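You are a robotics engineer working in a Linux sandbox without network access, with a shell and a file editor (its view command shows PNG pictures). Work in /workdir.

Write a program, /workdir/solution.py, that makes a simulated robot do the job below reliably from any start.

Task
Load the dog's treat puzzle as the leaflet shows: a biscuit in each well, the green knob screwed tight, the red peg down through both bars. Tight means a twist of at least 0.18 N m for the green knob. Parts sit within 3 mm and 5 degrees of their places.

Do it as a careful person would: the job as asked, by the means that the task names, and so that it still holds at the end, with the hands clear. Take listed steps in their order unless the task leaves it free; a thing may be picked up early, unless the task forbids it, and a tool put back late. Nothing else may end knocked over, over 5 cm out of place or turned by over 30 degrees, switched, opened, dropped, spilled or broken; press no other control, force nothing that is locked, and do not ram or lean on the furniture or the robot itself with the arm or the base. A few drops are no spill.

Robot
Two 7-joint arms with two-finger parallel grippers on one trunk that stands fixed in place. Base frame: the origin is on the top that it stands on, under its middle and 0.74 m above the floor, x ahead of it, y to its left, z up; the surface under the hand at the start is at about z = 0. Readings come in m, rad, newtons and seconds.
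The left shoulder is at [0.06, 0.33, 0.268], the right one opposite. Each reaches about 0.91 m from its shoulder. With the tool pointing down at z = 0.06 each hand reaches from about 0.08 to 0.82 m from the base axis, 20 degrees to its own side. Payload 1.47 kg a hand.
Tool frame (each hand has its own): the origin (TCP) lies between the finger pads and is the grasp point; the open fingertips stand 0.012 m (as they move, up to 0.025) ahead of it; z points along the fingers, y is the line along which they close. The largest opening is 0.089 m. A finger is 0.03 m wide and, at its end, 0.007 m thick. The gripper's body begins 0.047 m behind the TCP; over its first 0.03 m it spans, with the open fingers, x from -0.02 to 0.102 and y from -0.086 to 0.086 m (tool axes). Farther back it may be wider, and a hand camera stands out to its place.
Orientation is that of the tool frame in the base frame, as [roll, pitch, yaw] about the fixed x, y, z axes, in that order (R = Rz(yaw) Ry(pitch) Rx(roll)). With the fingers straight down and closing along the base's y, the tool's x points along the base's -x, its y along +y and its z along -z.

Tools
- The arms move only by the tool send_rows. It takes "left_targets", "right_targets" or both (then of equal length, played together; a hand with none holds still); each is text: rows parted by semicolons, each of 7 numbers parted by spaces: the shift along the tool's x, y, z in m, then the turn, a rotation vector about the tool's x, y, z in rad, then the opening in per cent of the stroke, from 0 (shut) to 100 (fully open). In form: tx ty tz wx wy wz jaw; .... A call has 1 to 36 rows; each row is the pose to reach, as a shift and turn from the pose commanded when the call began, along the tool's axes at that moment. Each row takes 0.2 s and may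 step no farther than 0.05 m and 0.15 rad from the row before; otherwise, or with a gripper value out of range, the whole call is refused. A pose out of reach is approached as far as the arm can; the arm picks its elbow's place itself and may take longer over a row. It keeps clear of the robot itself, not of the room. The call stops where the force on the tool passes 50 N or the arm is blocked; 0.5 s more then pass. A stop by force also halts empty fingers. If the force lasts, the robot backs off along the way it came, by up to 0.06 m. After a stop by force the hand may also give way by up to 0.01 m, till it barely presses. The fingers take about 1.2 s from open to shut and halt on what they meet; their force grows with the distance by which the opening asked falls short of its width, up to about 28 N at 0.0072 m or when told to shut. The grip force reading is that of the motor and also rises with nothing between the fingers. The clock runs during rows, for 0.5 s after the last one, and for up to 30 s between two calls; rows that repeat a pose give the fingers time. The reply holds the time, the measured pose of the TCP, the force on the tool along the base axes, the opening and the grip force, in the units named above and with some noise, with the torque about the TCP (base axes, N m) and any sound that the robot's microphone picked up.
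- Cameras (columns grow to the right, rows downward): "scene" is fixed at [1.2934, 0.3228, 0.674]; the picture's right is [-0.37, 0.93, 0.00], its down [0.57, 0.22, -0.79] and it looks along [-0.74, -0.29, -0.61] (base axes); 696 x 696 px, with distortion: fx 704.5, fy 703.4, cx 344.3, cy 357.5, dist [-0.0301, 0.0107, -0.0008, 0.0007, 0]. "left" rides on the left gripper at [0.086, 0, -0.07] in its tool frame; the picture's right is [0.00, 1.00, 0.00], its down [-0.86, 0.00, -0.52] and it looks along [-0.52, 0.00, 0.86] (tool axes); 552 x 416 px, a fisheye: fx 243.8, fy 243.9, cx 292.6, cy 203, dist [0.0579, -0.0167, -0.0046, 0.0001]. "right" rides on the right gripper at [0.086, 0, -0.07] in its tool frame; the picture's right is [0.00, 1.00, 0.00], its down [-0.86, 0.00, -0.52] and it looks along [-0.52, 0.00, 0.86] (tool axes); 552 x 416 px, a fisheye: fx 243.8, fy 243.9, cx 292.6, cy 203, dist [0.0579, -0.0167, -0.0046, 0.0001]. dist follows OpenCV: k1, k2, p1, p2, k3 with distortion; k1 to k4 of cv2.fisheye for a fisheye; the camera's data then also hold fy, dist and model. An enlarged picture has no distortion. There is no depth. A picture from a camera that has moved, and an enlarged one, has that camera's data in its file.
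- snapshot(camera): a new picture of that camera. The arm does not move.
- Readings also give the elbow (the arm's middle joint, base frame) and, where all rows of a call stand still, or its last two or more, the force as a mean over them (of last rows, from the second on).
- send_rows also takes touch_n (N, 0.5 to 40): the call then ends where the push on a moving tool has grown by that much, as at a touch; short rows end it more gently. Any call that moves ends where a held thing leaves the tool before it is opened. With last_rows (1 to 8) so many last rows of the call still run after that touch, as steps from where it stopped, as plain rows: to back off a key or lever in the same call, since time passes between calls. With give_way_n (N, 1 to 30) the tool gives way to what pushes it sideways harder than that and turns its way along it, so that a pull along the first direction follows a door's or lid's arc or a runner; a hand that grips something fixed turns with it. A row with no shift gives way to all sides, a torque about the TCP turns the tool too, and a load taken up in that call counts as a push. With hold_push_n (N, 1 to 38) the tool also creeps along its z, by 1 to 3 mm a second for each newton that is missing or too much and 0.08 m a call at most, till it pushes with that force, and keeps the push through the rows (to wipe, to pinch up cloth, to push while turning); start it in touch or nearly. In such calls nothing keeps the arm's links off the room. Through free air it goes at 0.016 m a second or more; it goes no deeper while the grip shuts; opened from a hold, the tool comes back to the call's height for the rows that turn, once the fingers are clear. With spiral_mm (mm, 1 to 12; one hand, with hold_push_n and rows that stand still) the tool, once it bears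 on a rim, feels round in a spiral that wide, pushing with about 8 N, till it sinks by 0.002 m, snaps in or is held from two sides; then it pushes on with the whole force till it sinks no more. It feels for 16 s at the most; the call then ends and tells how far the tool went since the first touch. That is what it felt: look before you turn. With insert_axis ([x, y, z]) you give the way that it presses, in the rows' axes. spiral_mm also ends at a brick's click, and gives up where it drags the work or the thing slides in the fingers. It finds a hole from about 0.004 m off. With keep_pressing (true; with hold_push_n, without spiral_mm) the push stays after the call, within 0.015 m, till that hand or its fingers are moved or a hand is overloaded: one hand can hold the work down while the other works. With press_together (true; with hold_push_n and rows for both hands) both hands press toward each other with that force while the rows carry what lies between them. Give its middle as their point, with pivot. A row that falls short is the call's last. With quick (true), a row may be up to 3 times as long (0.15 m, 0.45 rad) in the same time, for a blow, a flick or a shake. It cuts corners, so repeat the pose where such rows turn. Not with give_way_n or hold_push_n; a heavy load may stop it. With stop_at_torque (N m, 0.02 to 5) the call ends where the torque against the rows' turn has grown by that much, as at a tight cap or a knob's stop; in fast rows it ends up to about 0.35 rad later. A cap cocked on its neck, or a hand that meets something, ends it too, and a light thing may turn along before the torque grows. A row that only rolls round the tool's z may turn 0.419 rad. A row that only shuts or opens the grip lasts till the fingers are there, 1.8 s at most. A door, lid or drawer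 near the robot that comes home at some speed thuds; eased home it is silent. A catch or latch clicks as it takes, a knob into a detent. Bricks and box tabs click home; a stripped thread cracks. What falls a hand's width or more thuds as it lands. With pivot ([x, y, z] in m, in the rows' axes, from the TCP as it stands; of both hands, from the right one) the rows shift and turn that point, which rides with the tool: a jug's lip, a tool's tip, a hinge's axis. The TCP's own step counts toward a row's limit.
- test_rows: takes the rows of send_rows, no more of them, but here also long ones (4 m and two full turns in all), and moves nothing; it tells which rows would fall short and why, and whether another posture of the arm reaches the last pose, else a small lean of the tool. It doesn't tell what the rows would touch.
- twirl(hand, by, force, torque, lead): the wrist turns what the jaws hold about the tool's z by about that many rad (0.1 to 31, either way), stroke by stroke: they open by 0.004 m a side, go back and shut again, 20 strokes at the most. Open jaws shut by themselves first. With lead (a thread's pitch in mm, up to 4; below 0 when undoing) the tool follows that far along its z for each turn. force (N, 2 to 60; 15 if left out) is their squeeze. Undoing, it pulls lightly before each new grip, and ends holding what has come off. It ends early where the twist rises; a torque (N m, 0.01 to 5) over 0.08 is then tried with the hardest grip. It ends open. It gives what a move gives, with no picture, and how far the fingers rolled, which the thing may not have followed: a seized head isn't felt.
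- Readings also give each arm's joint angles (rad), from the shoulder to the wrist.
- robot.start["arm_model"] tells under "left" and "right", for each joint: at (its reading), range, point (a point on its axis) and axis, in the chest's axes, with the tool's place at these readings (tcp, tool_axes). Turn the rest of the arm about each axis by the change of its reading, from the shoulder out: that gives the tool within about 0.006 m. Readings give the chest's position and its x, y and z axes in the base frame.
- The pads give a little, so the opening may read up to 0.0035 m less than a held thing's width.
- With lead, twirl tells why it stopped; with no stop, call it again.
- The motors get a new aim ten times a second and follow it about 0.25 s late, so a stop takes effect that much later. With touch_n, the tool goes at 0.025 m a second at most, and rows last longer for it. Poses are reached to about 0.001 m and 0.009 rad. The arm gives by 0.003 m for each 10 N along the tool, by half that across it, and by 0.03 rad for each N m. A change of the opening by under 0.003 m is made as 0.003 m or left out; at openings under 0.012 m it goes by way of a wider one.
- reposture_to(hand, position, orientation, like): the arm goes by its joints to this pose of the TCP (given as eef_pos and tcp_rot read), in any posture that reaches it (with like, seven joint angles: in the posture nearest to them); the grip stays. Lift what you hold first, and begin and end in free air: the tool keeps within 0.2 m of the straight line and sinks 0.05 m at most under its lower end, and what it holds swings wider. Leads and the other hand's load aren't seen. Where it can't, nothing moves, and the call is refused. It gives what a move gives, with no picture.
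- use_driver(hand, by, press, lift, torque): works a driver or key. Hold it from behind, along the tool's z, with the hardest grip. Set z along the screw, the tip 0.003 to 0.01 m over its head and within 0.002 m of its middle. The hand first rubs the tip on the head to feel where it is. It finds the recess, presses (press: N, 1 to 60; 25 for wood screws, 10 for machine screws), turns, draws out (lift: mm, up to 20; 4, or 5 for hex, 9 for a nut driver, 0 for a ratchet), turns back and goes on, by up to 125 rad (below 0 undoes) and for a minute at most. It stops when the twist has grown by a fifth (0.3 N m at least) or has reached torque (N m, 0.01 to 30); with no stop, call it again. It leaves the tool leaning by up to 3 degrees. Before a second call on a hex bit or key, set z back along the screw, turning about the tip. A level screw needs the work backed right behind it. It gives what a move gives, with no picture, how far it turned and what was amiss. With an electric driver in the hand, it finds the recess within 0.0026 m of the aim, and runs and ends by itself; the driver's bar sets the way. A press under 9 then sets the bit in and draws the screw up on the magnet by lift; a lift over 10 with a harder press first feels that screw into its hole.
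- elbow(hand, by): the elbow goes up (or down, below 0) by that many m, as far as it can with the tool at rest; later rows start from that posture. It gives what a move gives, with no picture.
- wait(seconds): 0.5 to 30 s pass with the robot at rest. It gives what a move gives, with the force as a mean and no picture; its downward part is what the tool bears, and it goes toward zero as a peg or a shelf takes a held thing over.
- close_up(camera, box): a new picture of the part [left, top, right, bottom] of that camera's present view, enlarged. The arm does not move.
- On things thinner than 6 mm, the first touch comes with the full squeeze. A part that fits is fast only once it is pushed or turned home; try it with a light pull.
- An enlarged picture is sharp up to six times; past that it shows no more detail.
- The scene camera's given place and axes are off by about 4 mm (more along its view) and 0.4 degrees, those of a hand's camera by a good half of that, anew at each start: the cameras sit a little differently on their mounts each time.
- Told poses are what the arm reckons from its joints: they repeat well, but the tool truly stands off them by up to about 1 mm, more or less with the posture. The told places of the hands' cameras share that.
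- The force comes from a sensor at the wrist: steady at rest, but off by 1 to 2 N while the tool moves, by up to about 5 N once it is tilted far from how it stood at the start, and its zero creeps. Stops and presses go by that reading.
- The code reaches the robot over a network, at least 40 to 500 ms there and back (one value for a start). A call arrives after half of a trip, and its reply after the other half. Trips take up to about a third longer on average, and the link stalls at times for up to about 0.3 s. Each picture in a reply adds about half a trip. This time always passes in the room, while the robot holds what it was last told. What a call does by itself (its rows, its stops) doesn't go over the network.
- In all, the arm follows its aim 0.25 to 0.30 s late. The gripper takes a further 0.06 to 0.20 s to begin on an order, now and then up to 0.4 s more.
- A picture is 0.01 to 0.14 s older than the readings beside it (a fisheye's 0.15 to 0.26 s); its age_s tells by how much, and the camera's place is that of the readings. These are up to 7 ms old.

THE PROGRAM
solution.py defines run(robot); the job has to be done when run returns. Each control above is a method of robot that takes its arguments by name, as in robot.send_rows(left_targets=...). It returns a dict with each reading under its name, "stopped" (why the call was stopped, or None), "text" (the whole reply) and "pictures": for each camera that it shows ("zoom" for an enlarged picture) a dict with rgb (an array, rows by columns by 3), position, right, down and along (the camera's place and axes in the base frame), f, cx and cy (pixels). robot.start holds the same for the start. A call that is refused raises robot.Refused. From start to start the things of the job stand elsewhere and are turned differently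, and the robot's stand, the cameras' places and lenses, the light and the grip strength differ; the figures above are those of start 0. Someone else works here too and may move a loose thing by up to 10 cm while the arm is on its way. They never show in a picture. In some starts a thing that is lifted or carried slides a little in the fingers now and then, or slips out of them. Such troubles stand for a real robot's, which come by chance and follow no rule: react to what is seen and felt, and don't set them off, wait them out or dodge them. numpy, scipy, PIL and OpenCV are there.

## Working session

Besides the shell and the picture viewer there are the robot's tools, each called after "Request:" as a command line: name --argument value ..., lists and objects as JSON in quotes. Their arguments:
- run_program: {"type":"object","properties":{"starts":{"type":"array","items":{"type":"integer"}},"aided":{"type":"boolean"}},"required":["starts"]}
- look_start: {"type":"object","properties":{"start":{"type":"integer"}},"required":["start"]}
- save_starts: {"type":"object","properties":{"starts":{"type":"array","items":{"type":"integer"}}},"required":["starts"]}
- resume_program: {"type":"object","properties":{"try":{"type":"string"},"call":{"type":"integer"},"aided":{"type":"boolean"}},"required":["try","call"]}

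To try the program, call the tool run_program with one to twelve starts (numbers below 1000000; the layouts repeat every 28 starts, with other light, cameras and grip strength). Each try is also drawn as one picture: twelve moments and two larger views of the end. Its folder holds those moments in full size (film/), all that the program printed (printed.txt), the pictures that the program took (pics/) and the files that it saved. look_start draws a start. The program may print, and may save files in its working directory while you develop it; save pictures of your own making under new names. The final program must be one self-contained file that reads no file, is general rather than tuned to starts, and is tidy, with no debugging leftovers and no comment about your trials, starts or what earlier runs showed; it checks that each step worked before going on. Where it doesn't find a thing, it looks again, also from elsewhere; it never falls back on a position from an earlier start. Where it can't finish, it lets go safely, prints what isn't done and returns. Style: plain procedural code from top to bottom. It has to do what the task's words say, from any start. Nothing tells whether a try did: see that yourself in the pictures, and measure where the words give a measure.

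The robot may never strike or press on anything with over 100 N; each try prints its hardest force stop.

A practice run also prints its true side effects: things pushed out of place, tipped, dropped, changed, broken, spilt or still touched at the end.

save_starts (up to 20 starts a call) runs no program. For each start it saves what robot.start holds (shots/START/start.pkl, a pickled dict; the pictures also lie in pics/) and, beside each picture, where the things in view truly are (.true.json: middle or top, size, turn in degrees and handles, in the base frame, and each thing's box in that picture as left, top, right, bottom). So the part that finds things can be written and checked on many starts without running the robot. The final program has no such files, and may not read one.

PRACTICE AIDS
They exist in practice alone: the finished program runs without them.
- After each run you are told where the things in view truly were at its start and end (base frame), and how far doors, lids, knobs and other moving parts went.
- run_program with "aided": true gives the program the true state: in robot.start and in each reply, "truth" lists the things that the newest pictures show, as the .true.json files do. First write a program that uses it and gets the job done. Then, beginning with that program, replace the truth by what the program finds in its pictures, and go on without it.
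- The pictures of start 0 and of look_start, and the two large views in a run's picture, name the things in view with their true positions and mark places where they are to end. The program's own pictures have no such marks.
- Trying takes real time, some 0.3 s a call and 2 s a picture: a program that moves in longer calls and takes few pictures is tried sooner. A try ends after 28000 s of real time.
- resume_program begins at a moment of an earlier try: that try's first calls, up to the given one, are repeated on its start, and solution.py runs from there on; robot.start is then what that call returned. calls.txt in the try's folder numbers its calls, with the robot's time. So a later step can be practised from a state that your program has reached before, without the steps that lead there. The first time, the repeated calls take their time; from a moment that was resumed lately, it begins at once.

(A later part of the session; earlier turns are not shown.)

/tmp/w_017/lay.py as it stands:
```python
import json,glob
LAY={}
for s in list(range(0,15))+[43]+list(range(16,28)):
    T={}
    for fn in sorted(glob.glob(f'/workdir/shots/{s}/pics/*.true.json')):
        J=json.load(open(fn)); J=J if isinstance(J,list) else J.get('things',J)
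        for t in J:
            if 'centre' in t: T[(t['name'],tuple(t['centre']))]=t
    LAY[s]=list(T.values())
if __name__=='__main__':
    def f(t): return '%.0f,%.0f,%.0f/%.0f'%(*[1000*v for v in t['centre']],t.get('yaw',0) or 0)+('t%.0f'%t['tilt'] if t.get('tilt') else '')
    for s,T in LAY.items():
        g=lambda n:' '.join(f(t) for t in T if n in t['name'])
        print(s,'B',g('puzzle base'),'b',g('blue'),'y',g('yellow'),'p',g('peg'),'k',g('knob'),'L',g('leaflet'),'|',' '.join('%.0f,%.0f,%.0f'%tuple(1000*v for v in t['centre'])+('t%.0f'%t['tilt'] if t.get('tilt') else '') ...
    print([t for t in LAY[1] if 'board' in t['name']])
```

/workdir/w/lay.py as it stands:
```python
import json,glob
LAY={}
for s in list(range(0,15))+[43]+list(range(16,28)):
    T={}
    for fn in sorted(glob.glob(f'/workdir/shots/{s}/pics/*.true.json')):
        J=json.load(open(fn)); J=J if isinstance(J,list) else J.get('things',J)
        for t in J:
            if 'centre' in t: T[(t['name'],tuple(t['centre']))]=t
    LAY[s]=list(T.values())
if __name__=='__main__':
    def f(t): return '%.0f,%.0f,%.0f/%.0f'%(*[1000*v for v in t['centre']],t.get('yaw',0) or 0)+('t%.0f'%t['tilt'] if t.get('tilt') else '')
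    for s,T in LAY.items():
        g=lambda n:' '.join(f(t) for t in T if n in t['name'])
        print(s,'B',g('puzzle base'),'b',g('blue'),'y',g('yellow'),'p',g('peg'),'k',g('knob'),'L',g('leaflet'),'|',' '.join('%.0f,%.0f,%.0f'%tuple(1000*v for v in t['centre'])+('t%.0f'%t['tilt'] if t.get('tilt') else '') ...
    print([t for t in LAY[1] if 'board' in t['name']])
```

```bash
cd /workdir; cat w/e_hand.py
```

```text
# ---------------------------------------------------------------- handling

def pinch(point, yaw, lean, width, edge=0.016):
    """The hand's pose in which the fingertips, closed to that width, reach down to the point, with their low corner that far from it."""
    hand = hand_pose(np.add(point, [0, 0, edge * abs(np.sin(lean))]), yaw, lean)
    return hand @ shift(np.sign(lean) * (0.016 - edge), 0, -fingertip(width))


def grasps(name, pose, for_good):
    """Ways to take a part, as (penalty, hand pose, opening, width held).

    Those for good let it be put in its place; the others only let it be laid down somewhere better.
    """
    kind, point = kind_of(name), pose[:3, 3]
    width, ways = WIDTH[kind], []
    topward, floor = np.arctan2(pose[1, 2], pose[0, 2]), apply(pose, np.vstack(outlines(kind)[0]))[:, 2].min()
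    if kind in BARS and for_good:
        outward = 0.0 if np.cos(heading(seen["base"]) - bearing(seen["base"])) > 0 else np.pi
        ways = [(0.0, pose @ pinch([0, 0, 0.002 - HEIGHT[kind]], outward, 0, width), width)]
    elif kind in BARS:
        outward = pose if np.cos(heading(pose) - bearing(pose)) > 0 else pose @ turn(z=np.pi)
        for level in (0, 0.5, 1) if abs(outward[2, 1]) > 0.08 else (0,):
            axes = outward @ turn(x=-level * np.arcsin(outward[2, 1]))
            ways += [(0.003 * lean + 0.03 * abs(back) + 0.2 * short + 0.002 * level, axes @ pinch([-back, 0, short - HEIGHT[kind]], 0, lean, width), width)
                     for back in np.arange(-0.03, 0.086, 0.01) for lean in np.arange(0, 0.96, 0.08) for short in (0.002, HEIGHT[kind] - 0.009)]
    elif for_good and pose[2, 2] > np.cos(0.7 if kind == "peg" else 0.15):
        low = point - [0, 0, {"biscuit": 0.008, "knob": 0.016, "peg": 0.016 - HEIGHT["peg"] / 2}[kind]]
        ways = [(0.0002 * abs(yaw) + 0.015 * abs(lean), pinch(low, yaw, lean, width), width)
                for yaw in np.arange(-np.pi, np.pi, np.pi / 18) for lean in (0, 0.2, -0.2)]
    elif not for_good and (kind != "peg" or tilt(pose) < 0.7):
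        x, y, z = point if kind == "peg" else apply(pose, [0, 0, -HEIGHT[kind] / 2])
        for yaw in np.arange(-np.pi, np.pi, np.pi / 18) if tilt(pose) < 0.15 else (topward, topward + np.pi):
            for lean in np.arange(LEAST_LEAN, MOST_LEAN + 0.01, 0.2):
                toward = np.arctan2(pose[:2, 2] @ [np.cos(yaw), np.sin(yaw)], pose[2, 2])
                left = min(max(LEAST_LEAN - upright, upright - MOST_LEAN, 0) for upright in lean + toward + 2 * np.pi * np.arange(-1, 2))
                edge = np.clip((z - floor - 0.005) / (abs(np.sin(lean)) + 1e-6), 0.007, 0.016)
                low = max(z - 0.003 - edge * abs(np.sin(lean)), floor + 0.002)
                ways += [(0.0002 * abs(wrap(yaw)) + 0.002 * (abs(lean) + abs(lean + toward) * (left == 0)) + 0.01 * left + short,
                          pinch([x, y, low + short], yaw, lean, width, edge), width) for short in (0, 0.003, 0.006)]
    elif kind == "peg":
        options = [(along, 0, lean) for along in (0, -0.003, 0.003) for lean in (-0.3, -0.2, -0.4)] if for_good else \
                  [(along, side, 0) for along in (0, -0.008, 0.008, -0.03, -0.04, -0.05) for side in (0, np.pi)]
        for order, (along, side, lean) in enumerate(options):
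            x, y, z = apply(pose, [0, 0, along])
            width = WIDTH["peg"] if along > -0.02 else SHAFT_WIDTH
            ways += [(0.0002 * order + 2 * short, pinch([x, y, max(z - 0.0085, floor + 0.0015) + short], topward + side, lean, width), width)
                     for short in (0, 0.0012, 0.0024, 0.0036)]
    return [(penalty + extra, hand, width + 2 * play, width) for penalty, hand, width in ways for play, extra in ((0.007, 0), (0.0035, 0.0015))]


def gripping():
    """Whether the fingers press on something between them."""
    return state["reading"]["left_gripper_force"] > 1 and state["reading"]["left_finger_gap"] > 0.003


def check_hold():
    if not gripping() or abs(state["reading"]["left_finger_gap"] - state["width"]) > 0.0045:
        raise Trouble(f"the fingers do not hold the {kind_of(state['held'])} as they should")


def reach_round(robot, name, hand, opening):
    """Bring the open fingers round a part, unless a last look shows that it has been moved; what they meet is shunned next time."""
    planned = seen[name]
    state["opening"] = opening
    travel(robot, shift(z=HOVER) @ hand)
    if not still_there(robot, name, surroundings(name, planned, 0.012)):
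        return False
    hand = seen[name] @ inverse(planned) @ hand
    move(robot, shift(z=HOVER - 0.01) @ hand)
    if lower(robot, hand) > 0.003:
        tips = apply(tool_pose(), [[0, side * (opening / 2 + 0.005), fingertip(opening)] for side in (-1, 1)])
        state["bumps"] += [cylinder(frame(tip), 0.004, -tip[2], 0) for tip in tips]
        raise Trouble(f"the fingers meet something on the way to the {kind_of(name)}")
    return True


def pick_up(robot, name, width):
    """Close the fingers on a part and lift it; a biscuit would break in the full squeeze."""
    opening = state["opening"]
    gap = set_jaws(robot, width - 0.004 if name in BISCUITS else max(width - 0.012, 0))
    if not gripping() or abs(gap - width) > 0.0045:
        set_jaws(robot, opening)
        raise Trouble(f"the fingers miss the {kind_of(name)}")
    grip = inverse(tool_pose()) @ seen.pop(name)
    if name in BARS:
        grip = turn(z=-np.arcsin(grip[1, 0] * np.sign(grip[0, 0]))) @ grip
    state.update(held=name, width=width, bumps=[], grip=shift(y=-grip[1, 3]) @ grip)
    if name in state["mounted"]:
        state["mounted"].remove(name)
    rise(robot, 0.06)
    check_hold()


def release(robot, play=0.004):
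    """Open the fingers a little and lift them clear."""
    set_jaws(robot, state["reading"]["left_finger_gap"] + 2 * play)
    if state["held"]:
        seen[state["held"]] = tool_pose() @ state["grip"]
    state["held"] = None
    rise(robot)


def resting_places(name):
    """Poses in which the held part can lie, turned upright if it can be: on its board if it is small, or on the free side of the table."""
    kind = kind_of(name)
    middles = [(x, y, 0) for y in (0.22, 0.26) for x in (0.55, 0.63, 0.47, 0.38, 0.7)]
    if kind in BARS:
        return [shift(x, y, HEIGHT[kind]) @ turn(z=yaw + end) for x, y, _ in middles
                for yaw in (-0.3, 0.0, -0.8, 0.5, -1.0, 0.7) for end in (0, np.pi)]
    if "board" in seen:
        middles[:0] = [apply(seen["board"], [x, y, BOARD_TOP - RIM_TOP]) for x, y in ((-0.02, -0.03), (-0.04, 0.03), (0.03, -0.04))]
    x, _, z = state["grip"][:3, 2]
    lean = np.clip(np.arctan2(x, -z), LEAST_LEAN, MOST_LEAN)
    if kind == "peg" and tilt(tool_pose() @ state["grip"]) > 0.7:
        lean = np.arctan2(x, -z) - np.sign(x) * 1.45
    pose = hand_pose([0, 0, 0], 0, lean) @ state["grip"]
    points = apply(pose, np.vstack(outlines(kind)[0]))
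    pose = shift(*-points.mean(0)[:2], -points[:, 2].min()) @ pose
    return [frame(middle) @ turn(z=yaw) @ pose for middle in middles for yaw in (0, -np.pi / 2, np.pi / 2, np.pi)]


def lay_down(robot):
    """Lay the held part where it can be taken again for good, or else anywhere that is free."""
    name, choices = state["held"], []
    margin = 0.006 if measure_held(robot) else HOVER
    for order, pose in enumerate(resting_places(name)):
        again = name not in BARS or reachable(shift(z=HOVER) @ grasps(name, pose, True)[0][1])
        if again and distance(apply(pose, skin(solids(name))), obstacles("board")).min() > 0.03:
            choices.append((0.00002 * order, pose @ inverse(state["grip"]), state["width"] + 0.014))
    best = roomiest(choices, 0.002, name)
    if best is None:
        spots = np.array([[x, 0.24, 0] for x in (0.55, 0.63, 0.47)])
        best, margin = (0, hand_pose(spots[distance(spots, obstacles()).argmax()], 0)), 0.12
    travel(robot, shift(z=HOVER + margin) @ best[1])
    if lower(robot, shift(z=margin) @ best[1], 0.005) < 0.003:
        lower(robot, shift(z=-0.003) @ best[1], 0.001, 2.5)
    release(robot, 0.006)


def take(robot, name):
    """Get a part into the hand in a grip that it can be put in its place with."""
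    for _ in range(6):
        locate(robot, name)
        good = roomiest(grasps(name, seen[name], True), 0.001, name)
        way = good or roomiest(grasps(name, seen[name], False), 0.0003, name)
        dbg("take" if good else "fetch", name, way and (way[0], fmt(way[1]), way[2], room(way[1], way[2], name)))
        if way is None:
            break
        _, hand, opening, width = way
        if reach_round(robot, name, hand, opening):
            pick_up(robot, name, width)
            if good:
                return
            lay_down(robot)
    seen.pop(name, None)
    state["bumps"] = []
    raise Trouble(f"the fingers cannot get at the {kind_of(name)}")


def measure_held(robot):
    """See how the part sits in the fingers, if that can be made out; it can only have slid or swung between the pads."""
    name = state["held"]
    kind = kind_of(name)
    guess = tool_pose() @ state["grip"]
    places = apply(guess, ring(0.055) * [1.6, 0.8, 0]) if kind in BARS else surroundings(name, guess, 0.008)
    picture = look(robot, name, places)
    hand = tool_pose()
    guesses = [hand @ state["grip"]]
    for wider in (False, True):
        if wider:
            steps = np.arange(-3, 4) * (0.0012 if kind == "biscuit" else 0.003)
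            guesses = [hand @ shift(x, 0, z) @ turn(y=swing) @ state["grip"] for x in steps for z in steps[2:] for swing in (0, -0.15, 0.15)]
        pose, share = best_fit([picture], kind, guesses, [0.003, 0.0005, 0.002, 0.01, 0.05, 0.01], 0.001 if kind == "biscuit" else 0.003, hand)
        dbg("held", name, share, "slid", np.round((inverse(hand) @ pose - state["grip"])[:3, 3] * 1000, 2), "swung", np.round(turn_between(np.eye(4), inverse(hand) @ pose @ inverse(state["grip"])), 3)); FITS.append((len(DEV), name, pose))
        if share > (0.45 if wider else 0.65):
            state["grip"] = inverse(hand) @ pose
            return True
    return False


def find_puzzle(robot, middle):
    """Make sure of the base's pose from where the hand is, or else find it anew."""
    if "base" not in seen or not still_there(robot, "base", apply(seen["base"], ring(0.095, x=middle))):
        locate(robot, "base")


def line_up(robot, place, lift):
    """Bring the held part over a place, given in the base's frame; gives the hand's pose that puts it there."""
    name = state["held"]
    yaws = [0.0] if name in BARS else np.arange(0, 2 * np.pi, np.pi / 18)
    leans = (0, 0.12, 0.24) if name in BISCUITS else (0,)
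    choices = []
    for yaw in yaws:
        for lean in leans:
            azimuth = bearing(seen["base"]) - heading(seen["base"])
            turned = place @ turn(lean * np.sin(azimuth), -lean * np.cos(azimuth)) @ turn(z=yaw)
            hand = seen["base"] @ turned @ inverse(state["grip"])
            liked = -1.1 if tilt(hand) > 0.7 else 0.0
            choices.append((0.001 * abs(stance(hand)[6] - liked) + 0.02 * lean, shift(z=0.012) @ hand, state["width"] + 0.008, turned))
    best = roomiest(choices, 0.001, name)
    if best is None:
        raise Trouble(f"the hand cannot bring the {kind_of(name)} to its place")
    for _ in range(4):
        goal = seen["base"] @ best[3] @ inverse(state["grip"])
        travel(robot, shift(z=lift) @ goal)
        check_hold()
        if not measure_held(robot):
            raise Trouble(f"cannot see how the {kind_of(name)} sits in the fingers")
        find_puzzle(robot, 0.0 if name in BARS else 0.4 * place[0, 3])
        goal = seen["base"] @ best[3] @ inverse(state["grip"])
        dbg("line up", name, goal, "off", apart(shift(z=lift) @ goal, tool_pose()))
        if apart(shift(z=lift) @ goal, tool_pose()) < 0.005:
            return goal
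    raise Trouble(f"the {kind_of(name)} does not line up with its place")


def feel_in(robot, goal, lift, entry, force):
    """Lower the held part from lift to entry above the goal; where it is stopped, try again a little to each side."""
    for x, y, _ in [(0, 0, 0), *ring(0.0012, count=4), *ring(0.0024, count=6)]:
        trial = shift(x, y) @ goal
        settle(robot, shift(z=lift + 0.003) @ trial)
        left = lower(robot, shift(z=entry) @ trial, 0.002, force)
        dbg("feel", x, y, left)
        if left < 0.0015:
            return trial
        if not measure_held(robot):
            break
    raise Trouble(f"the {state['held']} does not go into its place")
```

```bash
cd /workdir; cat w/f_steps.py; cat w/dev.py w/x8.py
```

```text
# ---------------------------------------------------------------- the steps

def well(owner, side):
    """The mouth of a well, in the base's frame."""
    return (np.eye(4) if owner == "base" else seat(owner)) @ shift(x=side * WELL_X)


def empty_wells(owner):
    return [side for side in (-1, 1) if (owner, side) not in state["filled"]]


def put_biscuit(robot, owner):
    """Put a loose biscuit into an empty well: one that lies on the puzzle, or else the nearest."""
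    loose = BISCUITS[len(state["filled"]):]
    search(robot, *loose)
    known = sorted((seen.pop(name) for name in loose if name in seen), key=lambda pose: (pose[2, 3] < 0.03, apart(pose, state["aim"])))
    seen.update(zip(loose, known))
    take(robot, loose[0])
    goal = line_up(robot, well(owner, empty_wells(owner)[0]) @ shift(z=0.0095), 0.058 if owner == "base" else 0.038)
    move(robot, shift(z=0.012) @ goal, pace=0.012)
    if lower(robot, goal, 0.002) > 0.003:
        raise Trouble("the biscuit does not go into the well")
    release(robot)


def check_wells(robot, owner):
    """Look into the wells that were empty, and note those in which a biscuit lies flat."""
    for side in empty_wells(owner):
        name = BISCUITS[len(state["filled"])]
        for hand in viewpoints(owner, (seen["base"] @ well(owner, side))[:3, 3], 0.18):
            travel(robot, hand)
        find_puzzle(robot, 0.4 * side * WELL_X)
        top = seen["base"] @ well(owner, side) @ shift(z=HEIGHT["biscuit"] - WELL_DEPTH)
        picture = look(robot, owner, apply(top, ring(0.03)))
        flat = any(score > 0.6 for score, _ in match(picture, "biscuit", top, 0.0045))
        for score, pose in match(picture, "plain biscuit", top, 0.01)[:1]:
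            colours, _ = sample(picture, project(picture, apply(pose, ring(0.0098)))[None])
            least, most = np.percentile(likeness(colours, "brown", 1), [15, 85])
            dbg("well", flat, score, least / (most + 1e-9), apart(pose, top))
            flat |= score > 0.6 and least > 0.7 * most and apart(pose, top) < 0.0045
            if score > 0.5:
                seen[name] = pose
        if flat:
            seen.pop(name, None)
            state["filled"].append((owner, side))


def is_over_seat(name, height):
    """Whether a part was last seen upright at its seat, or up to that much above it."""
    if name not in seen or "base" not in seen:
        return False
    off = inverse(seen["base"] @ seat(name)) @ seen[name]
    return np.hypot(*off[:2, 3]) < 0.0025 and -0.005 < off[2, 3] < height and tilt(off) < (0.3 if name == "peg" else 0.07)


def skew(name):
    """How far a bar is turned against the base."""
    return abs(wrap(heading(seen[name]) - heading(seen["base"])))


def is_seated(robot, name):
    """Whether a look from close by shows the part on its seat."""
    if name in state["mounted"]:
        state["mounted"].remove(name)
    locate(robot, name)
    find_puzzle(robot, 0.0)
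    dbg("seated", name, inverse(seen["base"] @ seat(name)) @ seen[name])
    if is_over_seat(name, 0.002) and (name not in BARS or skew(name) < 0.02):
        state["mounted"].append(name)
    return name in state["mounted"]


def reach_round_knob(robot):
    """Bring the open fingers round the knob on the stud."""
    way = roomiest(grasps("knob", seen["knob"], True), 0.001, "knob")
    if way is None or not reach_round(robot, "knob", *way[1:3]):
        raise Trouble("the fingers cannot get at the knob")


def turn_knob(robot, by, torque):
    """Turn the knob between the fingers by about that angle and let go; tells whether it has become tight."""
    state["tight"], left = False, abs(by)
    while left > 1:
        reply = note(robot.twirl(hand="left", by=np.sign(by) * min(left, 31), force=20, torque=torque, lead=np.sign(by) * THREAD_PITCH))
        dbg("twirl", reply["fingers rolled"], reply["strokes"], reply["stopped"], reply.get("heard"))
        if reply["stopped"]:
            state["tight"] = by > 0 and "rose to the torque" in reply["stopped"]
            break
        left -= max(abs(reply["fingers rolled"]), 3)
    state["aim"] = tool_pose()
    release(robot, 0.001)


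def square_bars(robot):
    """Pinch the ends of the bars on the post, which turns them in line with the base; the knob must not clamp them."""
    if "knob" in state["mounted"]:
        locate(robot, "knob")
        reach_round_knob(robot)
        turn_knob(robot, -2.5, 3 * KNOB_TORQUE)
    locate(robot, "base")
    far = np.sign(np.cos(heading(seen["base"]) - bearing(seen["base"])))
    hand = seen["base"] @ pinch([far * WELL_X, 0, 0.008], 0.0 if far > 0 else np.pi, 0, WIDTH["blue bar"])
    state["opening"] = STROKE
    travel(robot, shift(z=HOVER) @ hand)
    if not still_there(robot, "base", apply(seen["base"], ring(0.095, x=far * 0.4 * WELL_X))):
        raise Trouble("the base is not where it was")
    if lower(robot, hand) < 0.003:
        set_jaws(robot, WIDTH["blue bar"] - 0.004)
    release(robot)


def put_bar(robot, name):
    """Lower a bar over the post; one that is on it already but turned is only squared."""
    if is_over_seat("knob", 0.01) or (is_over_seat(name, 0.002) and skew(name) < 0.2):
        square_bars(robot)
        return
    take(robot, name)
    lift = STUD_HEIGHT - seat(name)[2, 3] + HEIGHT[name]
    goal = feel_in(robot, line_up(robot, seat(name), lift + 0.014), lift, 0.004, 8)
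    settle(robot, shift(z=0.003) @ goal)
    lower(robot, shift(z=-0.002) @ goal, 0.001)
    release(robot)


def put_knob(robot, name):
    """Set the knob on the stud, unless it is on it already, and screw it tight."""
    if is_over_seat(name, 0.01):
        locate(robot, name)
        reach_round_knob(robot)
    else:
        take(robot, name)
        lift = STUD_HEIGHT + HEIGHT[name] - seat(name)[2, 3]
        goal = feel_in(robot, line_up(robot, seat(name), lift + 0.015), lift, 0.0105, 3)
        lower(robot, goal, 0.001, 3)
        seen[name], state["held"] = tool_pose() @ state["grip"], None
    turn_knob(robot, 90, KNOB_TORQUE)


def put_peg(robot, name):
    """Lower the peg into its hole; if that is blocked, the bars have to be squared again."""
    if not is_seated(robot, "yellow bar"):
        raise Trouble("the bars are not in line with the base")
    take(robot, name)
    goal = line_up(robot, seat(name), SHAFT_LENGTH + 0.015)
    try:
        feel_in(robot, goal, SHAFT_LENGTH, 0.002 + 0.008 * np.sin(tilt(goal)), 6)
    except Trouble:
        state["mounted"].remove("yellow bar")
        raise
    release(robot, 0.003)


def check_peg(robot, name):
    """If the peg stands in its hole, press it home with the shut fingers and feel whether its head is down."""
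    locate(robot, name)
    find_puzzle(robot, 0.0)
    dbg("seated peg", inverse(seen["base"] @ seat("peg")) @ seen["peg"])
    if is_over_seat(name, 0.02):
        hand = pinch(apply(seen["base"] @ seat(name), [0, 0, HEIGHT[name] / 2]), heading(seen["base"]) + np.pi, 0, 0)
        set_jaws(robot, 0.0)
        travel(robot, shift(z=0.03) @ hand)
        lower(robot, shift(z=-0.003) @ hand, 0.002, 10)
        dbg("peg height", tool_pose()[2, 3] - hand[2, 3])
        if abs(tool_pose()[2, 3] - hand[2, 3]) < 0.002:
            state["mounted"].append(name)
        rise(robot)


def recover(robot):
    """After trouble, back off and free the hand."""
    for _ in range(3):
        state["aim"] = tool_pose()
        if state["held"] and not gripping():
            state["held"] = None
        try:
            rise(robot, np.clip(0.11 - state["aim"][2, 3], 0.005, 0.06) if state["held"] in BISCUITS else 0.06)
            if state["held"]:
                lay_down(robot)
            return
        except (Trouble, robot.Refused) as trouble:
            print(f"While backing off: {trouble}")
            dbg("TROUBLE in recover", trouble)


def attempt(robot, step, *details):
    """Gives what the step gives, or False if it runs into trouble."""
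    try:
        return step(robot, *details)
    except (Trouble, robot.Refused) as trouble:
        print(f"Trouble: {trouble}")
        dbg("TROUBLE", trouble)
        recover(robot)
        return False


def carry_out(robot, step, name):
    """Carry out a step or its check, once the base's pose is known."""
    if "base" not in seen:
        locate(robot, "base")
    step(robot, name)


def survey(robot):
    """Make room, calibrate the camera and find the things."""
    park_right_arm(robot)
    rise(robot, 0.34 - state["aim"][2, 3])
    untwist(robot)
    find_leaflet(robot)
    calibrate(robot)
    search(robot, "board", "knob", "peg", *BARS, *BISCUITS)
    if "board" in seen:
        attempt(robot, locate, "board")
    return True


STEPS = [
    ("a biscuit in each well of the base", put_biscuit, check_wells, "base"),
    ("the blue bar on the post", put_bar, is_seated, "blue bar"),
    ("a biscuit in each well of the blue bar", put_biscuit, check_wells, "blue bar"),
    ("the yellow bar on the post", put_bar, is_seated, "yellow bar"),
    ("the knob screwed tight", put_knob, is_seated, "knob"),
    ("the peg through both bars", put_peg, check_peg, "peg"),
]


def pending():
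    """The steps that no check has shown to be done, in their order."""
    done = [name for name in state["mounted"] if name != "knob" or state["tight"]]
    return [step for step in STEPS if (empty_wells(step[3]) if step[1] is put_biscuit else step[3] not in done)]


def work(robot):
    """Try the first pending step and, whatever came of it, check it; give up on one that has had its share of tries."""
    tries = []
    while pending() and tries.count(pending()[0]) < 8:
        tries.append(pending()[0])
        _, action, check, name = tries[-1]
        dbg("STEP", tries[-1][0])
        attempt(robot, carry_out, action, name)
        attempt(robot, carry_out, check, name)


def run(robot):
    note(robot.start)
    lens = robot.start["pictures"]["left"]
    seen.clear()
    state.update(aim=tool_pose(), opening=STROKE, held=None, grip=np.eye(4), filled=[], mounted=[], missed=[], bumps=[], tight=False,
                 lens=lens, mount=inverse(tool_pose()) @ told_frame(lens), correction=np.eye(4))
    if attempt(robot, survey) or attempt(robot, survey):
        work(robot)
    recover(robot)
    print("Not done: " + "; ".join(step[0] for step in pending()) if pending() else "The puzzle is loaded.")


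# ---- dev harness
import pickle, time, traceback
SNAP = {}; DEV = []; PICS = []; FITS = []
TXT = open("log.txt", "w")
def fmt(P): return "None" if P is None else '%.4f,%.4f,%.4f y%.1f t%.1f' % (*P[:3, 3], np.degrees(heading(P)), np.degrees(tilt(P)))
def dbg(*a):
    TXT.write("[%d] " % len(DEV) + " ".join(fmt(x) if getattr(x, "shape", 0) == (4, 4) else ("%.4f" % x if isinstance(x, float) else str(x)) for x in a) + "\n"); TXT.flush()
class Logged:
    def __init__(self, robot):
        self.robot, self.start, self.Refused = robot, robot.start, robot.Refused
    def __getattr__(self, name):
        def call(**kw):
            t = time.time(); SNAP[len(DEV)] = pickle.dumps(({k: (v if k != "lens" else {**v, "rgb": None}) for k, v in state.items() if k != "reading"}, seen, {k: v for k, v in state.get("reading", {}).items() if k not in ("pictures", "truth", "arm_model")}))
            r = getattr(self.robot, name)(**kw)
            DEV.append((name, {k: v for k, v in kw.items() if not k.endswith("targets")}, {k: v for k, v in r.items() if k != "pictures"}))
            if "left_eef_pos" in r:
                dbg("  ", name, DEV[-1][1], "n%d" % (kw.get("left_targets", "").count(";") + 1), r["clock"], r["left_eef_pos"], r["left_tcp_rot"], "F", r["left_contact_force"], "gap", r["left_finger_gap"], r["left_gripper_force"], "J7", r["left_joint angles"][6], r["stopped"] or "", "%.1fs" % (time.time() - t))
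            return r
        return call
_run = run
def run(robot):
    try:
        _run(Logged(robot))
    except Exception:
        print(traceback.format_exc()[-900:]); dbg(traceback.format_exc())
    finally:
        pickle.dump(dict(calls=DEV, pics=[(n, name, {**p, "rgb": cv2.imencode(".png", p["rgb"])[1]}) for n, name, p in PICS], fits=FITS, snap=SNAP, truth=robot.start.get("truth")), open("dev.pkl", "wb"))
_cross = cross; DROPPED = set()
def cross(robot, goal):
    global move
    name = state["held"]
    if name in ("knob", "peg") and name not in DROPPED and apart(goal, state["aim"]) > 0.12:
        import random
        rnd = random.Random(int(seen["base"][0, 3] * 1e7) + len(name)); DROPPED.add(name)
        real = move
        def part(robot, *corners, **k):
            n = max(1, round(len(corners) * rnd.uniform(0.2, 0.9)))
            real(robot, *corners[:n], **k)
        move = part
        try: _cross(robot, goal)
        finally: move = real
        set_jaws(robot, state["width"] + 0.012); dbg("DROP", name, tool_pose())
        raise Trouble("test drop of " + name)
    _cross(robot, goal)
```

```bash
cd /workdir; cat w/d_look.py; cat w/t14.py
```

```text
# ---------------------------------------------------------------- looking

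def prepared(picture, name):
    """The picture with its camera's true pose, with all that may hide the named thing in it, and with the tall ones of these."""
    hand = placed(tool_pose(), hand_blocks(state["reading"]["left_finger_gap"]))
    if state["held"] not in (None, name):
        hand += placed(tool_pose() @ state["grip"], solids(state["held"]))
    return {**picture, "frame": told_frame(picture) @ state["correction"], "grain": grain(picture["rgb"]),
            "cover": hand + obstacles(name), "screens": hand + obstacles(name, *(seen.keys() - {"leaflet"}))}


def look(robot, name, places):
    """An enlarged picture of the places from the hand camera; for a measurement the arm first comes to rest."""
    if name != "table":
        note(robot.wait(seconds=0.8))
    lens = {**state["lens"], "frame": tool_pose() @ state["mount"] @ state["correction"]}
    pixels, size = project(lens, places), np.array(lens["rgb"].shape[1::-1])
    low = np.clip(pixels.min(0), 0, size - 40).astype(int)
    high = np.clip(pixels.max(0), low + 40, size).astype(int)
    picture = prepared(robot.close_up(camera="left", box=[*low.tolist(), *high.tolist()])["pictures"]["zoom"], name)
    dbg("look", name, "f", picture["f"]); PICS.append((len(DEV), name, picture))
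    return picture


def surroundings(name, pose, margin):
    """Points round a thing that take in the margin."""
    corners = np.vstack(outlines(kind_of(name))[0])
    return apply(pose, box_corners(np.ptp(corners, axis=0) + [2 * margin, 2 * margin, 0], (corners.min(0) + corners.max(0)) / 2))


def viewpoints(name, target, span, yaw=0.0, sides=(0.0,)):
    """Hand poses, side by side and near that yaw, from which the camera sees the target at that distance."""
    gaze = np.array([-0.28, 0, 0.96])
    choices = [(lean, more) for lean in (0, 0.3, -0.25, 0.55, -0.5, 0.8) for more in (0, 0.6, -0.6, 1.2, -1.2, 1.8, -1.8, 2.5, -2.5)]
    for lean, more in sorted(choices, key=lambda choice: abs(choice[0] - 0.1) + abs(choice[1])):
        middle = hand_pose(target, yaw + more, lean) @ frame(-state["mount"][:3, 3] - span * gaze)
        poses = [middle @ shift(y=side) for side in sides]
        rays = [np.linspace(target, (pose @ state["mount"])[:3, 3], 20)[5:] for pose in poses]
        if all(reachable(pose) and room(pose, state["opening"]) > 0.02 for pose in poses) and distance(np.array(rays), obstacles(name)).min() > 0:
            return sorted(poses, key=lambda pose: apart(pose, state["aim"]))
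    return []


def find_leaflet(robot):
    """Find the leaflet, which stands beside the work, from above its top edge."""
    for x in (0.55, 0.42, 0.62):
        travel(robot, hand_pose([x, 0.12, 0.33], -np.pi / 2, 0.45))
        picture = prepared(robot.snapshot(camera="left")["pictures"]["left"], "leaflet")
        guesses = [pose @ shift(x=along) for _, pose in match(picture, "leaflet", shift(0.6, -0.1, 0.005), 0.22)[:3] for along in (-0.03, 0, 0.03)]
        if guesses:
            pose, share = best_fit([picture], "leaflet", guesses, [0.03, 0.01, 0.002, 0.005, 0, 0.05], 0.02)
            dbg("leaflet", pose @ shift(y=-0.0965), share); PICS.append((len(DEV), "leaflet", picture))
            if share > 0.7:
                seen["leaflet"] = pose
                return


def usual_height(kind):
    return {"base": BASE_SIZE[2], "board": RIM_TOP, "biscuit": 0.016, "knob": 0.025, "peg": 0.025}.get(kind, 0.028)


def raised(picture, pose, height):
    """Where the puzzle is in the line of sight to a place, what is seen there lies on top of the puzzle."""
    ray = np.linspace(picture["frame"][:3, 3], pose[:3, 3], 200)
    blocks = [piece for name in ("base", *state["mounted"]) if name in seen for piece in placed(seen[name], solids(name))]
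    hits = ray[distance(ray, blocks) < 0]
    return frame(ray[np.abs(ray[:, 2] - hits[0, 2] - height).argmin()], pose[:3, :3]) if len(hits) else pose


def level_fit(pictures, name, guess):
    """The fit of the base or the board, which stand flat on the table; the board is square but for its holder."""
    guess = shift(*guess[:2, 3], usual_height(name)) @ turn(z=heading(guess))
    turns = [guess @ turn(z=quarter * np.pi / 2) for quarter in range(4 if name == "board" else 1)]
    return best_fit(pictures, name, turns, [0.008, 0.008, 0, 0, 0, 0.05], 0.005)


def scan(robot, spot, thorough):
    """Note the things round a spot of the table that are not yet known; if thorough, also biscuits that do not show their dots."""
    picture = look(robot, "table", ring(0.17, 0.02, *spot))
    for name in ("base", "board", *BARS, "knob", "peg"):
        if name in seen or name == state["held"]:
            continue
        for score, pose in match(picture, name, shift(*spot, usual_height(name)), 0.2)[:2]:
            dbg("scan", name, score, pose)
            if name == "board" and any(other > score - 0.05 for other, _ in match(picture, "tray", pose, 0.05)):
                continue
            if name in ("base", "board"):
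                pose, _ = level_fit([picture], name, pose)
                score = min(score, agreement([picture], name, pose, 0.001))
                dbg("scan fit", name, score, pose)
            if score > (0.4 if name in BARS else 0.55):
                remember(name, pose if name in ("base", "board") else raised(picture, pose, HEIGHT[name]))
                break
    wells = [seen["base"] @ well(owner, side) for owner, side in state["filled"] if "base" in seen]
    for score, pose in match(picture, "plain biscuit", shift(*spot, usual_height("biscuit")), 0.2):
        pose = raised(picture, pose, HEIGHT["biscuit"])
        taken = wells + [seen[name] for name in BISCUITS if name in seen]
        free = [name for name in BISCUITS[len(state["filled"]):] if name not in seen and name != state["held"]]
        if (thorough or score > 0.45) and score < 1.7 and free and all(np.linalg.norm((pose - other)[:2, 3]) > 0.018 for other in taken):
            detail = look(robot, "table", apply(pose, ring(0.035)))
            dots = match(detail, "biscuit", pose, 0.01)
            dbg("scan", free[0], score, pose, [d[0] for d in dots])
            if dots and dots[0][0] > 0.4:
                seen[free[0]] = dots[0][1]
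            elif thorough:
                pose, share = tumbled_fit([detail], "plain biscuit", pose[:3, 3] - [0, 0, 0.004], HEIGHT["biscuit"])
                dbg("plain", pose, share); FITS.append((len(DEV), "table", pose))
                if share > 0.8:
                    seen[free[0]] = pose


def search(robot, *names):
    """Look over the table until the named things are found; if need be, twice more from other sides."""
    for yaw, offset in ((0.0, 0.0), (-1.0, 0.05), (1.0, -0.05)):
        spots = [np.array(spot) + offset for spot in NEAR_SPOTS + FAR_SPOTS * (names != ("base",))]
        while spots and not all(name in seen for name in names):
            spots.sort(key=lambda spot: np.linalg.norm(spot - state["aim"][:2, 3]))
            spot = spots.pop(0)
            for pose in viewpoints("table", [*spot, 0.02], 0.34, yaw):
                travel(robot, pose)
                scan(robot, spot, thorough=yaw != 0)
    return all(name in seen for name in names)


def seat(name):
    """Where a part belongs, in the frame of the puzzle's base."""
    stack = HEIGHT["blue bar"] + HEIGHT["yellow bar"]
    return {"blue bar": shift(z=HEIGHT["blue bar"]), "yellow bar": shift(z=stack), "knob": shift(z=stack + HEIGHT["knob"]),
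            "peg": shift(HOLE_X, 0, stack + HEIGHT["peg"] / 2)}[name]


def remember(name, pose):
    """Note a thing's pose; what is mounted on the base goes with it."""
    seen[name] = pose
    if name == "base":
        seen.update({part: pose @ seat(part) for part in state["mounted"]})


def sighting(pictures, kind, last):
    """Roughly where a thing is, from where the lines of sight to its pattern in the pictures cross; None if one lacks it."""
    found = [match(picture, kind, frame(last[:3, 3]), 0.035 if "biscuit" in kind else 0.06) for picture in pictures]
    dbg("measure", kind, [["%.2f" % f[0] for f in places[:3]] for places in found])
    if not all(found):
        return None
    places = [min((pose for score, pose in each if score > 0.7 * each[0][0]), key=lambda pose: apart(pose, last)) for each in found]
    rays = [place[:3, 3] - picture["frame"][:3, 3] for picture, place in zip(pictures, places)]
    across = [np.eye(3) - np.outer(ray, ray) / (ray @ ray) for ray in rays]
    return frame(np.linalg.solve(sum(across), sum(plane @ place[:3, 3] for plane, place in zip(across, places))), places[0][:3, :3])


def measure_biscuit(pictures, last):
    """A biscuit's pose and fit: by its dots if it lies flat on its back, else by its outline."""
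    height, doubt = HEIGHT["biscuit"], [0.002, 0.002, 0.002, 0.02, 0.02, 0.1]
    guess = sighting(pictures, "biscuit", last)
    pose, share = (last, 0.0) if guess is None else best_fit(pictures, "biscuit", [guess], doubt, 0.001)
    guess = sighting(pictures, "plain biscuit", last) if share < 0.6 else None
    if guess is None:
        return pose, share
    pose, share = tumbled_fit(pictures, "plain biscuit", guess[:3, 3] - [0, 0, height / 2], height)
    down, up = sorted((pose, pose @ shift(z=-height) @ turn(x=np.pi)), key=lambda way: way[2, 2] + 0.2 * way[:3, 2] @ last[:3, 2])
    dotted = best_fit(pictures, "biscuit", [up @ turn(z=yaw) for yaw in np.arange(0, np.pi / 3, 0.13)], doubt, 0.001)
    pose, share = dotted if dotted[1] > 0.8 * share else (down, share)
    return pose, share if share > 0.65 else 0.0


def measure(pictures, name):
    """A thing's pose from two pictures of it, and how well it fits them."""
    last = seen[name]
    if name in BISCUITS:
        return measure_biscuit(pictures, last)
    guess = sighting(pictures, name, last)
    if guess is None:
        return last, 0.0
    if name in ("base", "board"):
        return level_fit(pictures, name, guess)
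    if name in BARS:
        pose = fit(pictures, name, guess @ shift(z=HEIGHT[name] / 3), [0.01, 0.01, 0.01, 0, 0.1, 0.1], 0.008)
        pose, _ = best_fit(pictures, name, [pose @ turn(x=roll) for roll in (0, -0.2, 0.2)], [0.003, 0.003, 0.003, 0.02, 0.02, 0.02])
        return best_fit(pictures, name, [pose, pose @ turn(z=np.pi)], [0.001, 0.001, 0.001, 0.02, 0.01, 0.01], 0.001)
    if name == "knob":
        pose, share = best_fit(pictures, name, [guess @ shift(z=0.01)], [0.003, 0.003, 0.005, 0.01, 0.01, 0], 0.004)
        dbg("knob", pose, share, [[s for s, _ in match(picture, "thread hole", pose, 0.01)] for picture in pictures])
        if all(match(picture, "thread hole", pose, 0.008) for picture in pictures):
            return best_fit(pictures, name, [guess @ shift(z=-0.016) @ turn(x=np.pi)], [0.003, 0.003, 0.005, 0.03, 0.03, 0], 0.004)
        return (pose, share) if share > 0.7 else max((pose, share), tumbled_fit(pictures, name, guess[:3, 3], HEIGHT[name]), key=lambda found: found[1])
    guesses = [guess @ turn(z=yaw) @ turn(y=1.45) for yaw in np.arange(0, 2 * np.pi, 0.1)]
    fits = [best_fit(pictures, name, guesses, [0.003, 0.003, 0.003, 0.1, 0.1, 0], 0.004)]
    if guess[2, 3] > 0.035:
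        fits.append(best_fit(pictures, name, [guess], [0.003, 0.003, 0.003, 0.005, 0.005, 0]))
    return max(fits, key=lambda found: found[1])


def locate(robot, name):
    """Find a thing's pose from close by, searching the table for it if it is not where it was."""
    span, margin = (0.28, 0.03) if name in ("base", "board", *BARS) else (0.18, 0.05 if name == "peg" else 0.03)
    for yaw in (0.0, 0.8, -0.8, 0.0):
        if not search(robot, name):
            break
        pictures = []
        for pose in viewpoints(name, seen[name][:3, 3], span, yaw, (-0.2 * span, 0.2 * span)):
            travel(robot, pose)
            pictures.append(look(robot, name, surroundings(name, seen[name], margin)))
        pose, share = measure(pictures, name) if pictures else (None, 0)
        dbg("locate", name, pose, share); FITS.append((len(DEV), name, pose))
        if share > 0.45:
            remember(name, pose)
            return
        del seen[name]
    raise Trouble(f"cannot find the {kind_of(name)}")


def still_there(robot, name, places):
    """Check, from where the hand is, that a thing lies as it was last seen, and refine its pose."""
    kind, last = kind_of(name), seen[name]
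    picture = look(robot, name, places)
    doubt = [0.002, 0.002, 0.001 if name in ("base", *BARS) else 0.0001, 0, 0, 0.02]
    pose, share = best_fit([picture], kind, [last], doubt, 0.001 if kind == "biscuit" else 0.003, np.eye(4))
    dbg("still", name, pose, share, "moved", apart(pose, last)); FITS.append((len(DEV), name, pose))
    if share > 0.45 and apart(pose, last) < 0.004:
        remember(name, pose)
        return True
    return False


def calibrate(robot):
    """Find how the camera truly sits on the hand, from three views of the base."""
    marks = np.vstack(outlines("base")[1])[::6]
    doubt = np.array([0.003, 0.003, 0.004, 0.006, 0.006, 0.006, 0.05, 0.05, 0.0002, 0.001, 0.001, 0.2])
    for _ in range(3):
        if not search(robot, "base"):
            break
        views = []
        for hand in [hand for yaw in (-1.0, 1.2, 0.1) for hand in viewpoints("base", seen["base"][:3, 3], 0.25, yaw)]:
            travel(robot, hand)
            picture = look(robot, "base", surroundings("base", seen["base"], 0.01))
            guesses = [pose for _, pose in match(picture, "base", seen["base"], 0.04)[:1]]
            pose, share = best_fit([picture], "base", guesses or [seen["base"]], [0.01, 0.01, 0.01, 0.02, 0.02, 0.05], 0.005)
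            dbg("calib view", pose, share); FITS.append((len(DEV), "base", pose))
            if share > 0.45:
                views.append((picture, project(picture, apply(pose, marks))))
        last = seen.pop("base")
        level = shift(*last[:2, 3], BASE_SIZE[2]) @ turn(z=heading(last))

        def errors(values):
            correction, base = nudge(values[:6] * doubt[:6]), level @ nudge(values[6:] * doubt[6:])
            off = [project({**picture, "frame": picture["frame"] @ correction}, apply(base, marks)) - pixels for picture, pixels in views]
            return np.r_[np.ravel(off), values]

        result = least_squares(errors, np.zeros(12))
        dbg("calib", np.round(result.x * doubt, 4), "rms", np.sqrt(np.mean(result.fun ** 2)), len(views))
        if len(views) == 3 and np.sqrt(np.mean(result.fun ** 2)) < 1.5:
            values = result.x * doubt
            state["correction"] = state["correction"] @ nudge(values)
            remember("base", level @ shift(*values[6:8]) @ turn(z=values[11]))
            return
    raise Trouble("cannot find the base of the puzzle")


exec(open('/workdir/w/t8.py').read().split("if __name__")[0])
def restore(run,n):
    D=pickle.load(open(f'/workdir/runs/{run}/dev.pkl','rb')); a,b,c=pickle.loads(D['snap'][n]); state.update(a); seen.clear(); seen.update(b); state['reading']=c; return D
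D=restore('026_start24',318); seen['peg']=[f[2] for f in D['fits'] if f[0]==319][0]
for w in grasps('peg',seen['peg'],False):
    if w[3]>0.01: continue
    pts=apply(w[1],hand_skin(round(w[2],3))); d=[distance(pts,[b]).min() for b in placed(seen['board'],solids('board'))]
    print(round(w[0],4),w[1][:3,3].round(3),round(w[2],3),reachable(w[1]),np.round(d,4),pts[:,2].min().round(4))
```

```bash
cd /workdir; ls runs | grep 028; for s in 3 21 23 26; do echo "== $s"; grep -E "DROP|fetch peg|take peg|locate peg|TROUBLE" runs/028_start$s/log.txt | cut -c1-170 | tail -12; done; cat w/t8.py | head -30
```

```text
028_start1
028_start11
028_start14
028_start21
028_start23
028_start24
028_start26
028_start3
== 3
[532] locate peg 0.4282,-0.0352,0.0117 y85.6 t83.0 0.8943
[532] fetch peg None
[532] TROUBLE the fingers cannot get at the peg
[541] locate peg 0.4279,-0.0354,0.0113 y85.7 t83.2 0.8550
[557] locate peg 0.4283,-0.0353,0.0119 y85.6 t82.7 0.8899
[557] fetch peg None
[557] TROUBLE the fingers cannot get at the peg
[566] locate peg 0.4280,-0.0352,0.0111 y85.7 t83.1 0.8779
[582] locate peg 0.4281,-0.0352,0.0117 y85.6 t83.0 0.8779
[582] fetch peg None
[582] TROUBLE the fingers cannot get at the peg
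[591] locate peg 0.4281,-0.0352,0.0117 y85.7 t83.2 0.8332
== 21
[552] locate peg 0.4465,0.0364,0.0107 y124.0 t79.1 0.6619
[552] fetch peg None
[552] TROUBLE the fingers cannot get at the peg
[561] locate peg 0.4466,0.0358,0.0117 y113.7 t87.8 0.8445
[580] locate peg 0.4467,0.0362,0.0113 y120.7 t84.7 0.6071
[580] fetch peg None
[580] TROUBLE the fingers cannot get at the peg
[589] locate peg 0.4463,0.0361,0.0102 y109.4 t84.7 0.8811
[608] locate peg 0.4467,0.0361,0.0114 y110.1 t85.6 0.9078
[608] fetch peg None
[608] TROUBLE the fingers cannot get at the peg
[617] locate peg 0.4468,0.0360,0.0117 y126.9 t89.3 0.8171
== 23
[549] locate peg 0.4211,-0.0086,0.0106 y12.7 t85.7 0.6312
[549] fetch peg None
[549] TROUBLE the fingers cannot get at the peg
[558] locate peg 0.4241,-0.0078,0.0105 y-163.1 t78.8 0.9185
[574] locate peg 0.4213,-0.0090,0.0111 y-83.9 t86.3 0.6074
[574] fetch peg None
[574] TROUBLE the fingers cannot get at the peg
[583] locate peg 0.4239,-0.0078,0.0102 y-163.1 t78.8 0.9248
[599] locate peg 0.4214,-0.0087,0.0112 y14.0 t87.0 0.6012
[599] fetch peg None
[599] TROUBLE the fingers cannot get at the peg
[608] locate peg 0.4246,-0.0077,0.0114 y-163.1 t78.7 0.8872
== 26
[617] locate peg 0.4673,-0.1521,0.0102 y-176.9 t83.2 0.8829
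[617] fetch peg None
[617] TROUBLE the fingers cannot get at the peg
[634] locate peg 0.4671,-0.1521,0.0104 y-177.0 t83.7 0.8425
[650] locate peg 0.4673,-0.1522,0.0103 y-176.9 t82.9 0.8199
[650] fetch peg None
[650] TROUBLE the fingers cannot get at the peg
[670] locate peg 0.4678,-0.1523,0.0118 y-176.5 t77.9 0.7464
[686] locate peg 0.4701,-0.1528,0.0128 y91.8 t84.0 0.6227
[686] fetch peg None
[686] TROUBLE the fingers cannot get at the peg
[703] locate peg 0.4675,-0.1521,0.0112 y-176.6 t78.6 0.7660
"""offline planner test on the true layouts"""
import sys
exec(''.join(open(f'/workdir/w/{n}.py').read() for n in('a_head','b_vision','c_motion','d_look','e_hand')))
from lay import LAY
import pickle,time
def dbg(*a): pass
S=pickle.load(open('/workdir/shots/1/start.pkl','rb')); note(S); lens=S['pictures']['left']
state.update(aim=tool_pose(), opening=0.04, held=None, grip=np.eye(4), filled=[], mounted=[], missed=[], bumps=[], lens=lens, mount=inverse(tool_pose()) @ told_frame(lens), correction=np.eye(4))
def setup(s):
    seen.clear(); k=0
    for t in LAY[s]:
        n=t['name']; c=np.array(t['centre']); Y=turn(z=np.radians(t.get('yaw') or 0))
        if 'base' in n: seen['base']=shift(c[0],c[1],0.038)@Y
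        elif n in BARS: seen[n]=frame(c+[0,0,HEIGHT[n]/2])@Y
        elif 'dog bis' in n: seen[BISCUITS[k]]=frame(c+[0,0,0.0062])@Y; k+=1
        elif 'knob' in n and 'green' in n: seen['knob']=frame(c+[0,0,0.012])
        elif 'leaflet' in n: seen['leaflet']=shift(c[0],c[1],0.005)@Y@turn(z=np.pi)@shift(y=0.095)
        elif n=='biscuit board': seen['board']=shift(c[0],c[1],0.009)@Y
        elif 'red peg' in n and not t.get('tilt'): seen['peg']=frame(c+[0,0,0.022])
if __name__=='__main__':
  for s in ([int(a) for a in sys.argv[1:]] or LAY):
    if s==12: continue
    setup(s); out=[]
    for n in [n for n in seen if n in BISCUITS or n in('knob','peg')]:
        V=viewpoints(n,seen[n][:3,3],0.18,0,(-0.036,0.036)); w=roomiest(grasps(n,seen[n],True),0.001,n) or roomiest(grasps(n,seen[n],False),0.001,n)
        r=w and room(w[1],w[2],n)
        if not V or not w or r<0.006 or tilt(w[1])>0.1 or tilt(V[0])>0.1:
            out.append('%s(%.0f,%.0f) V%s G%s'%(n[:4],*seen[n][:2,3]*1000,V and 'y%.0f t%.0f'%(np.degrees(stance(V[0])[6]),np.degrees(tilt(V[0]))),w and 'y%.0f t%.0f r%.1f'%(np.degrees(stance(w[1])[6]),np.degrees(tilt(w[1])),r*1000)))
    print(s,'; '.join(out),flush=True)
```

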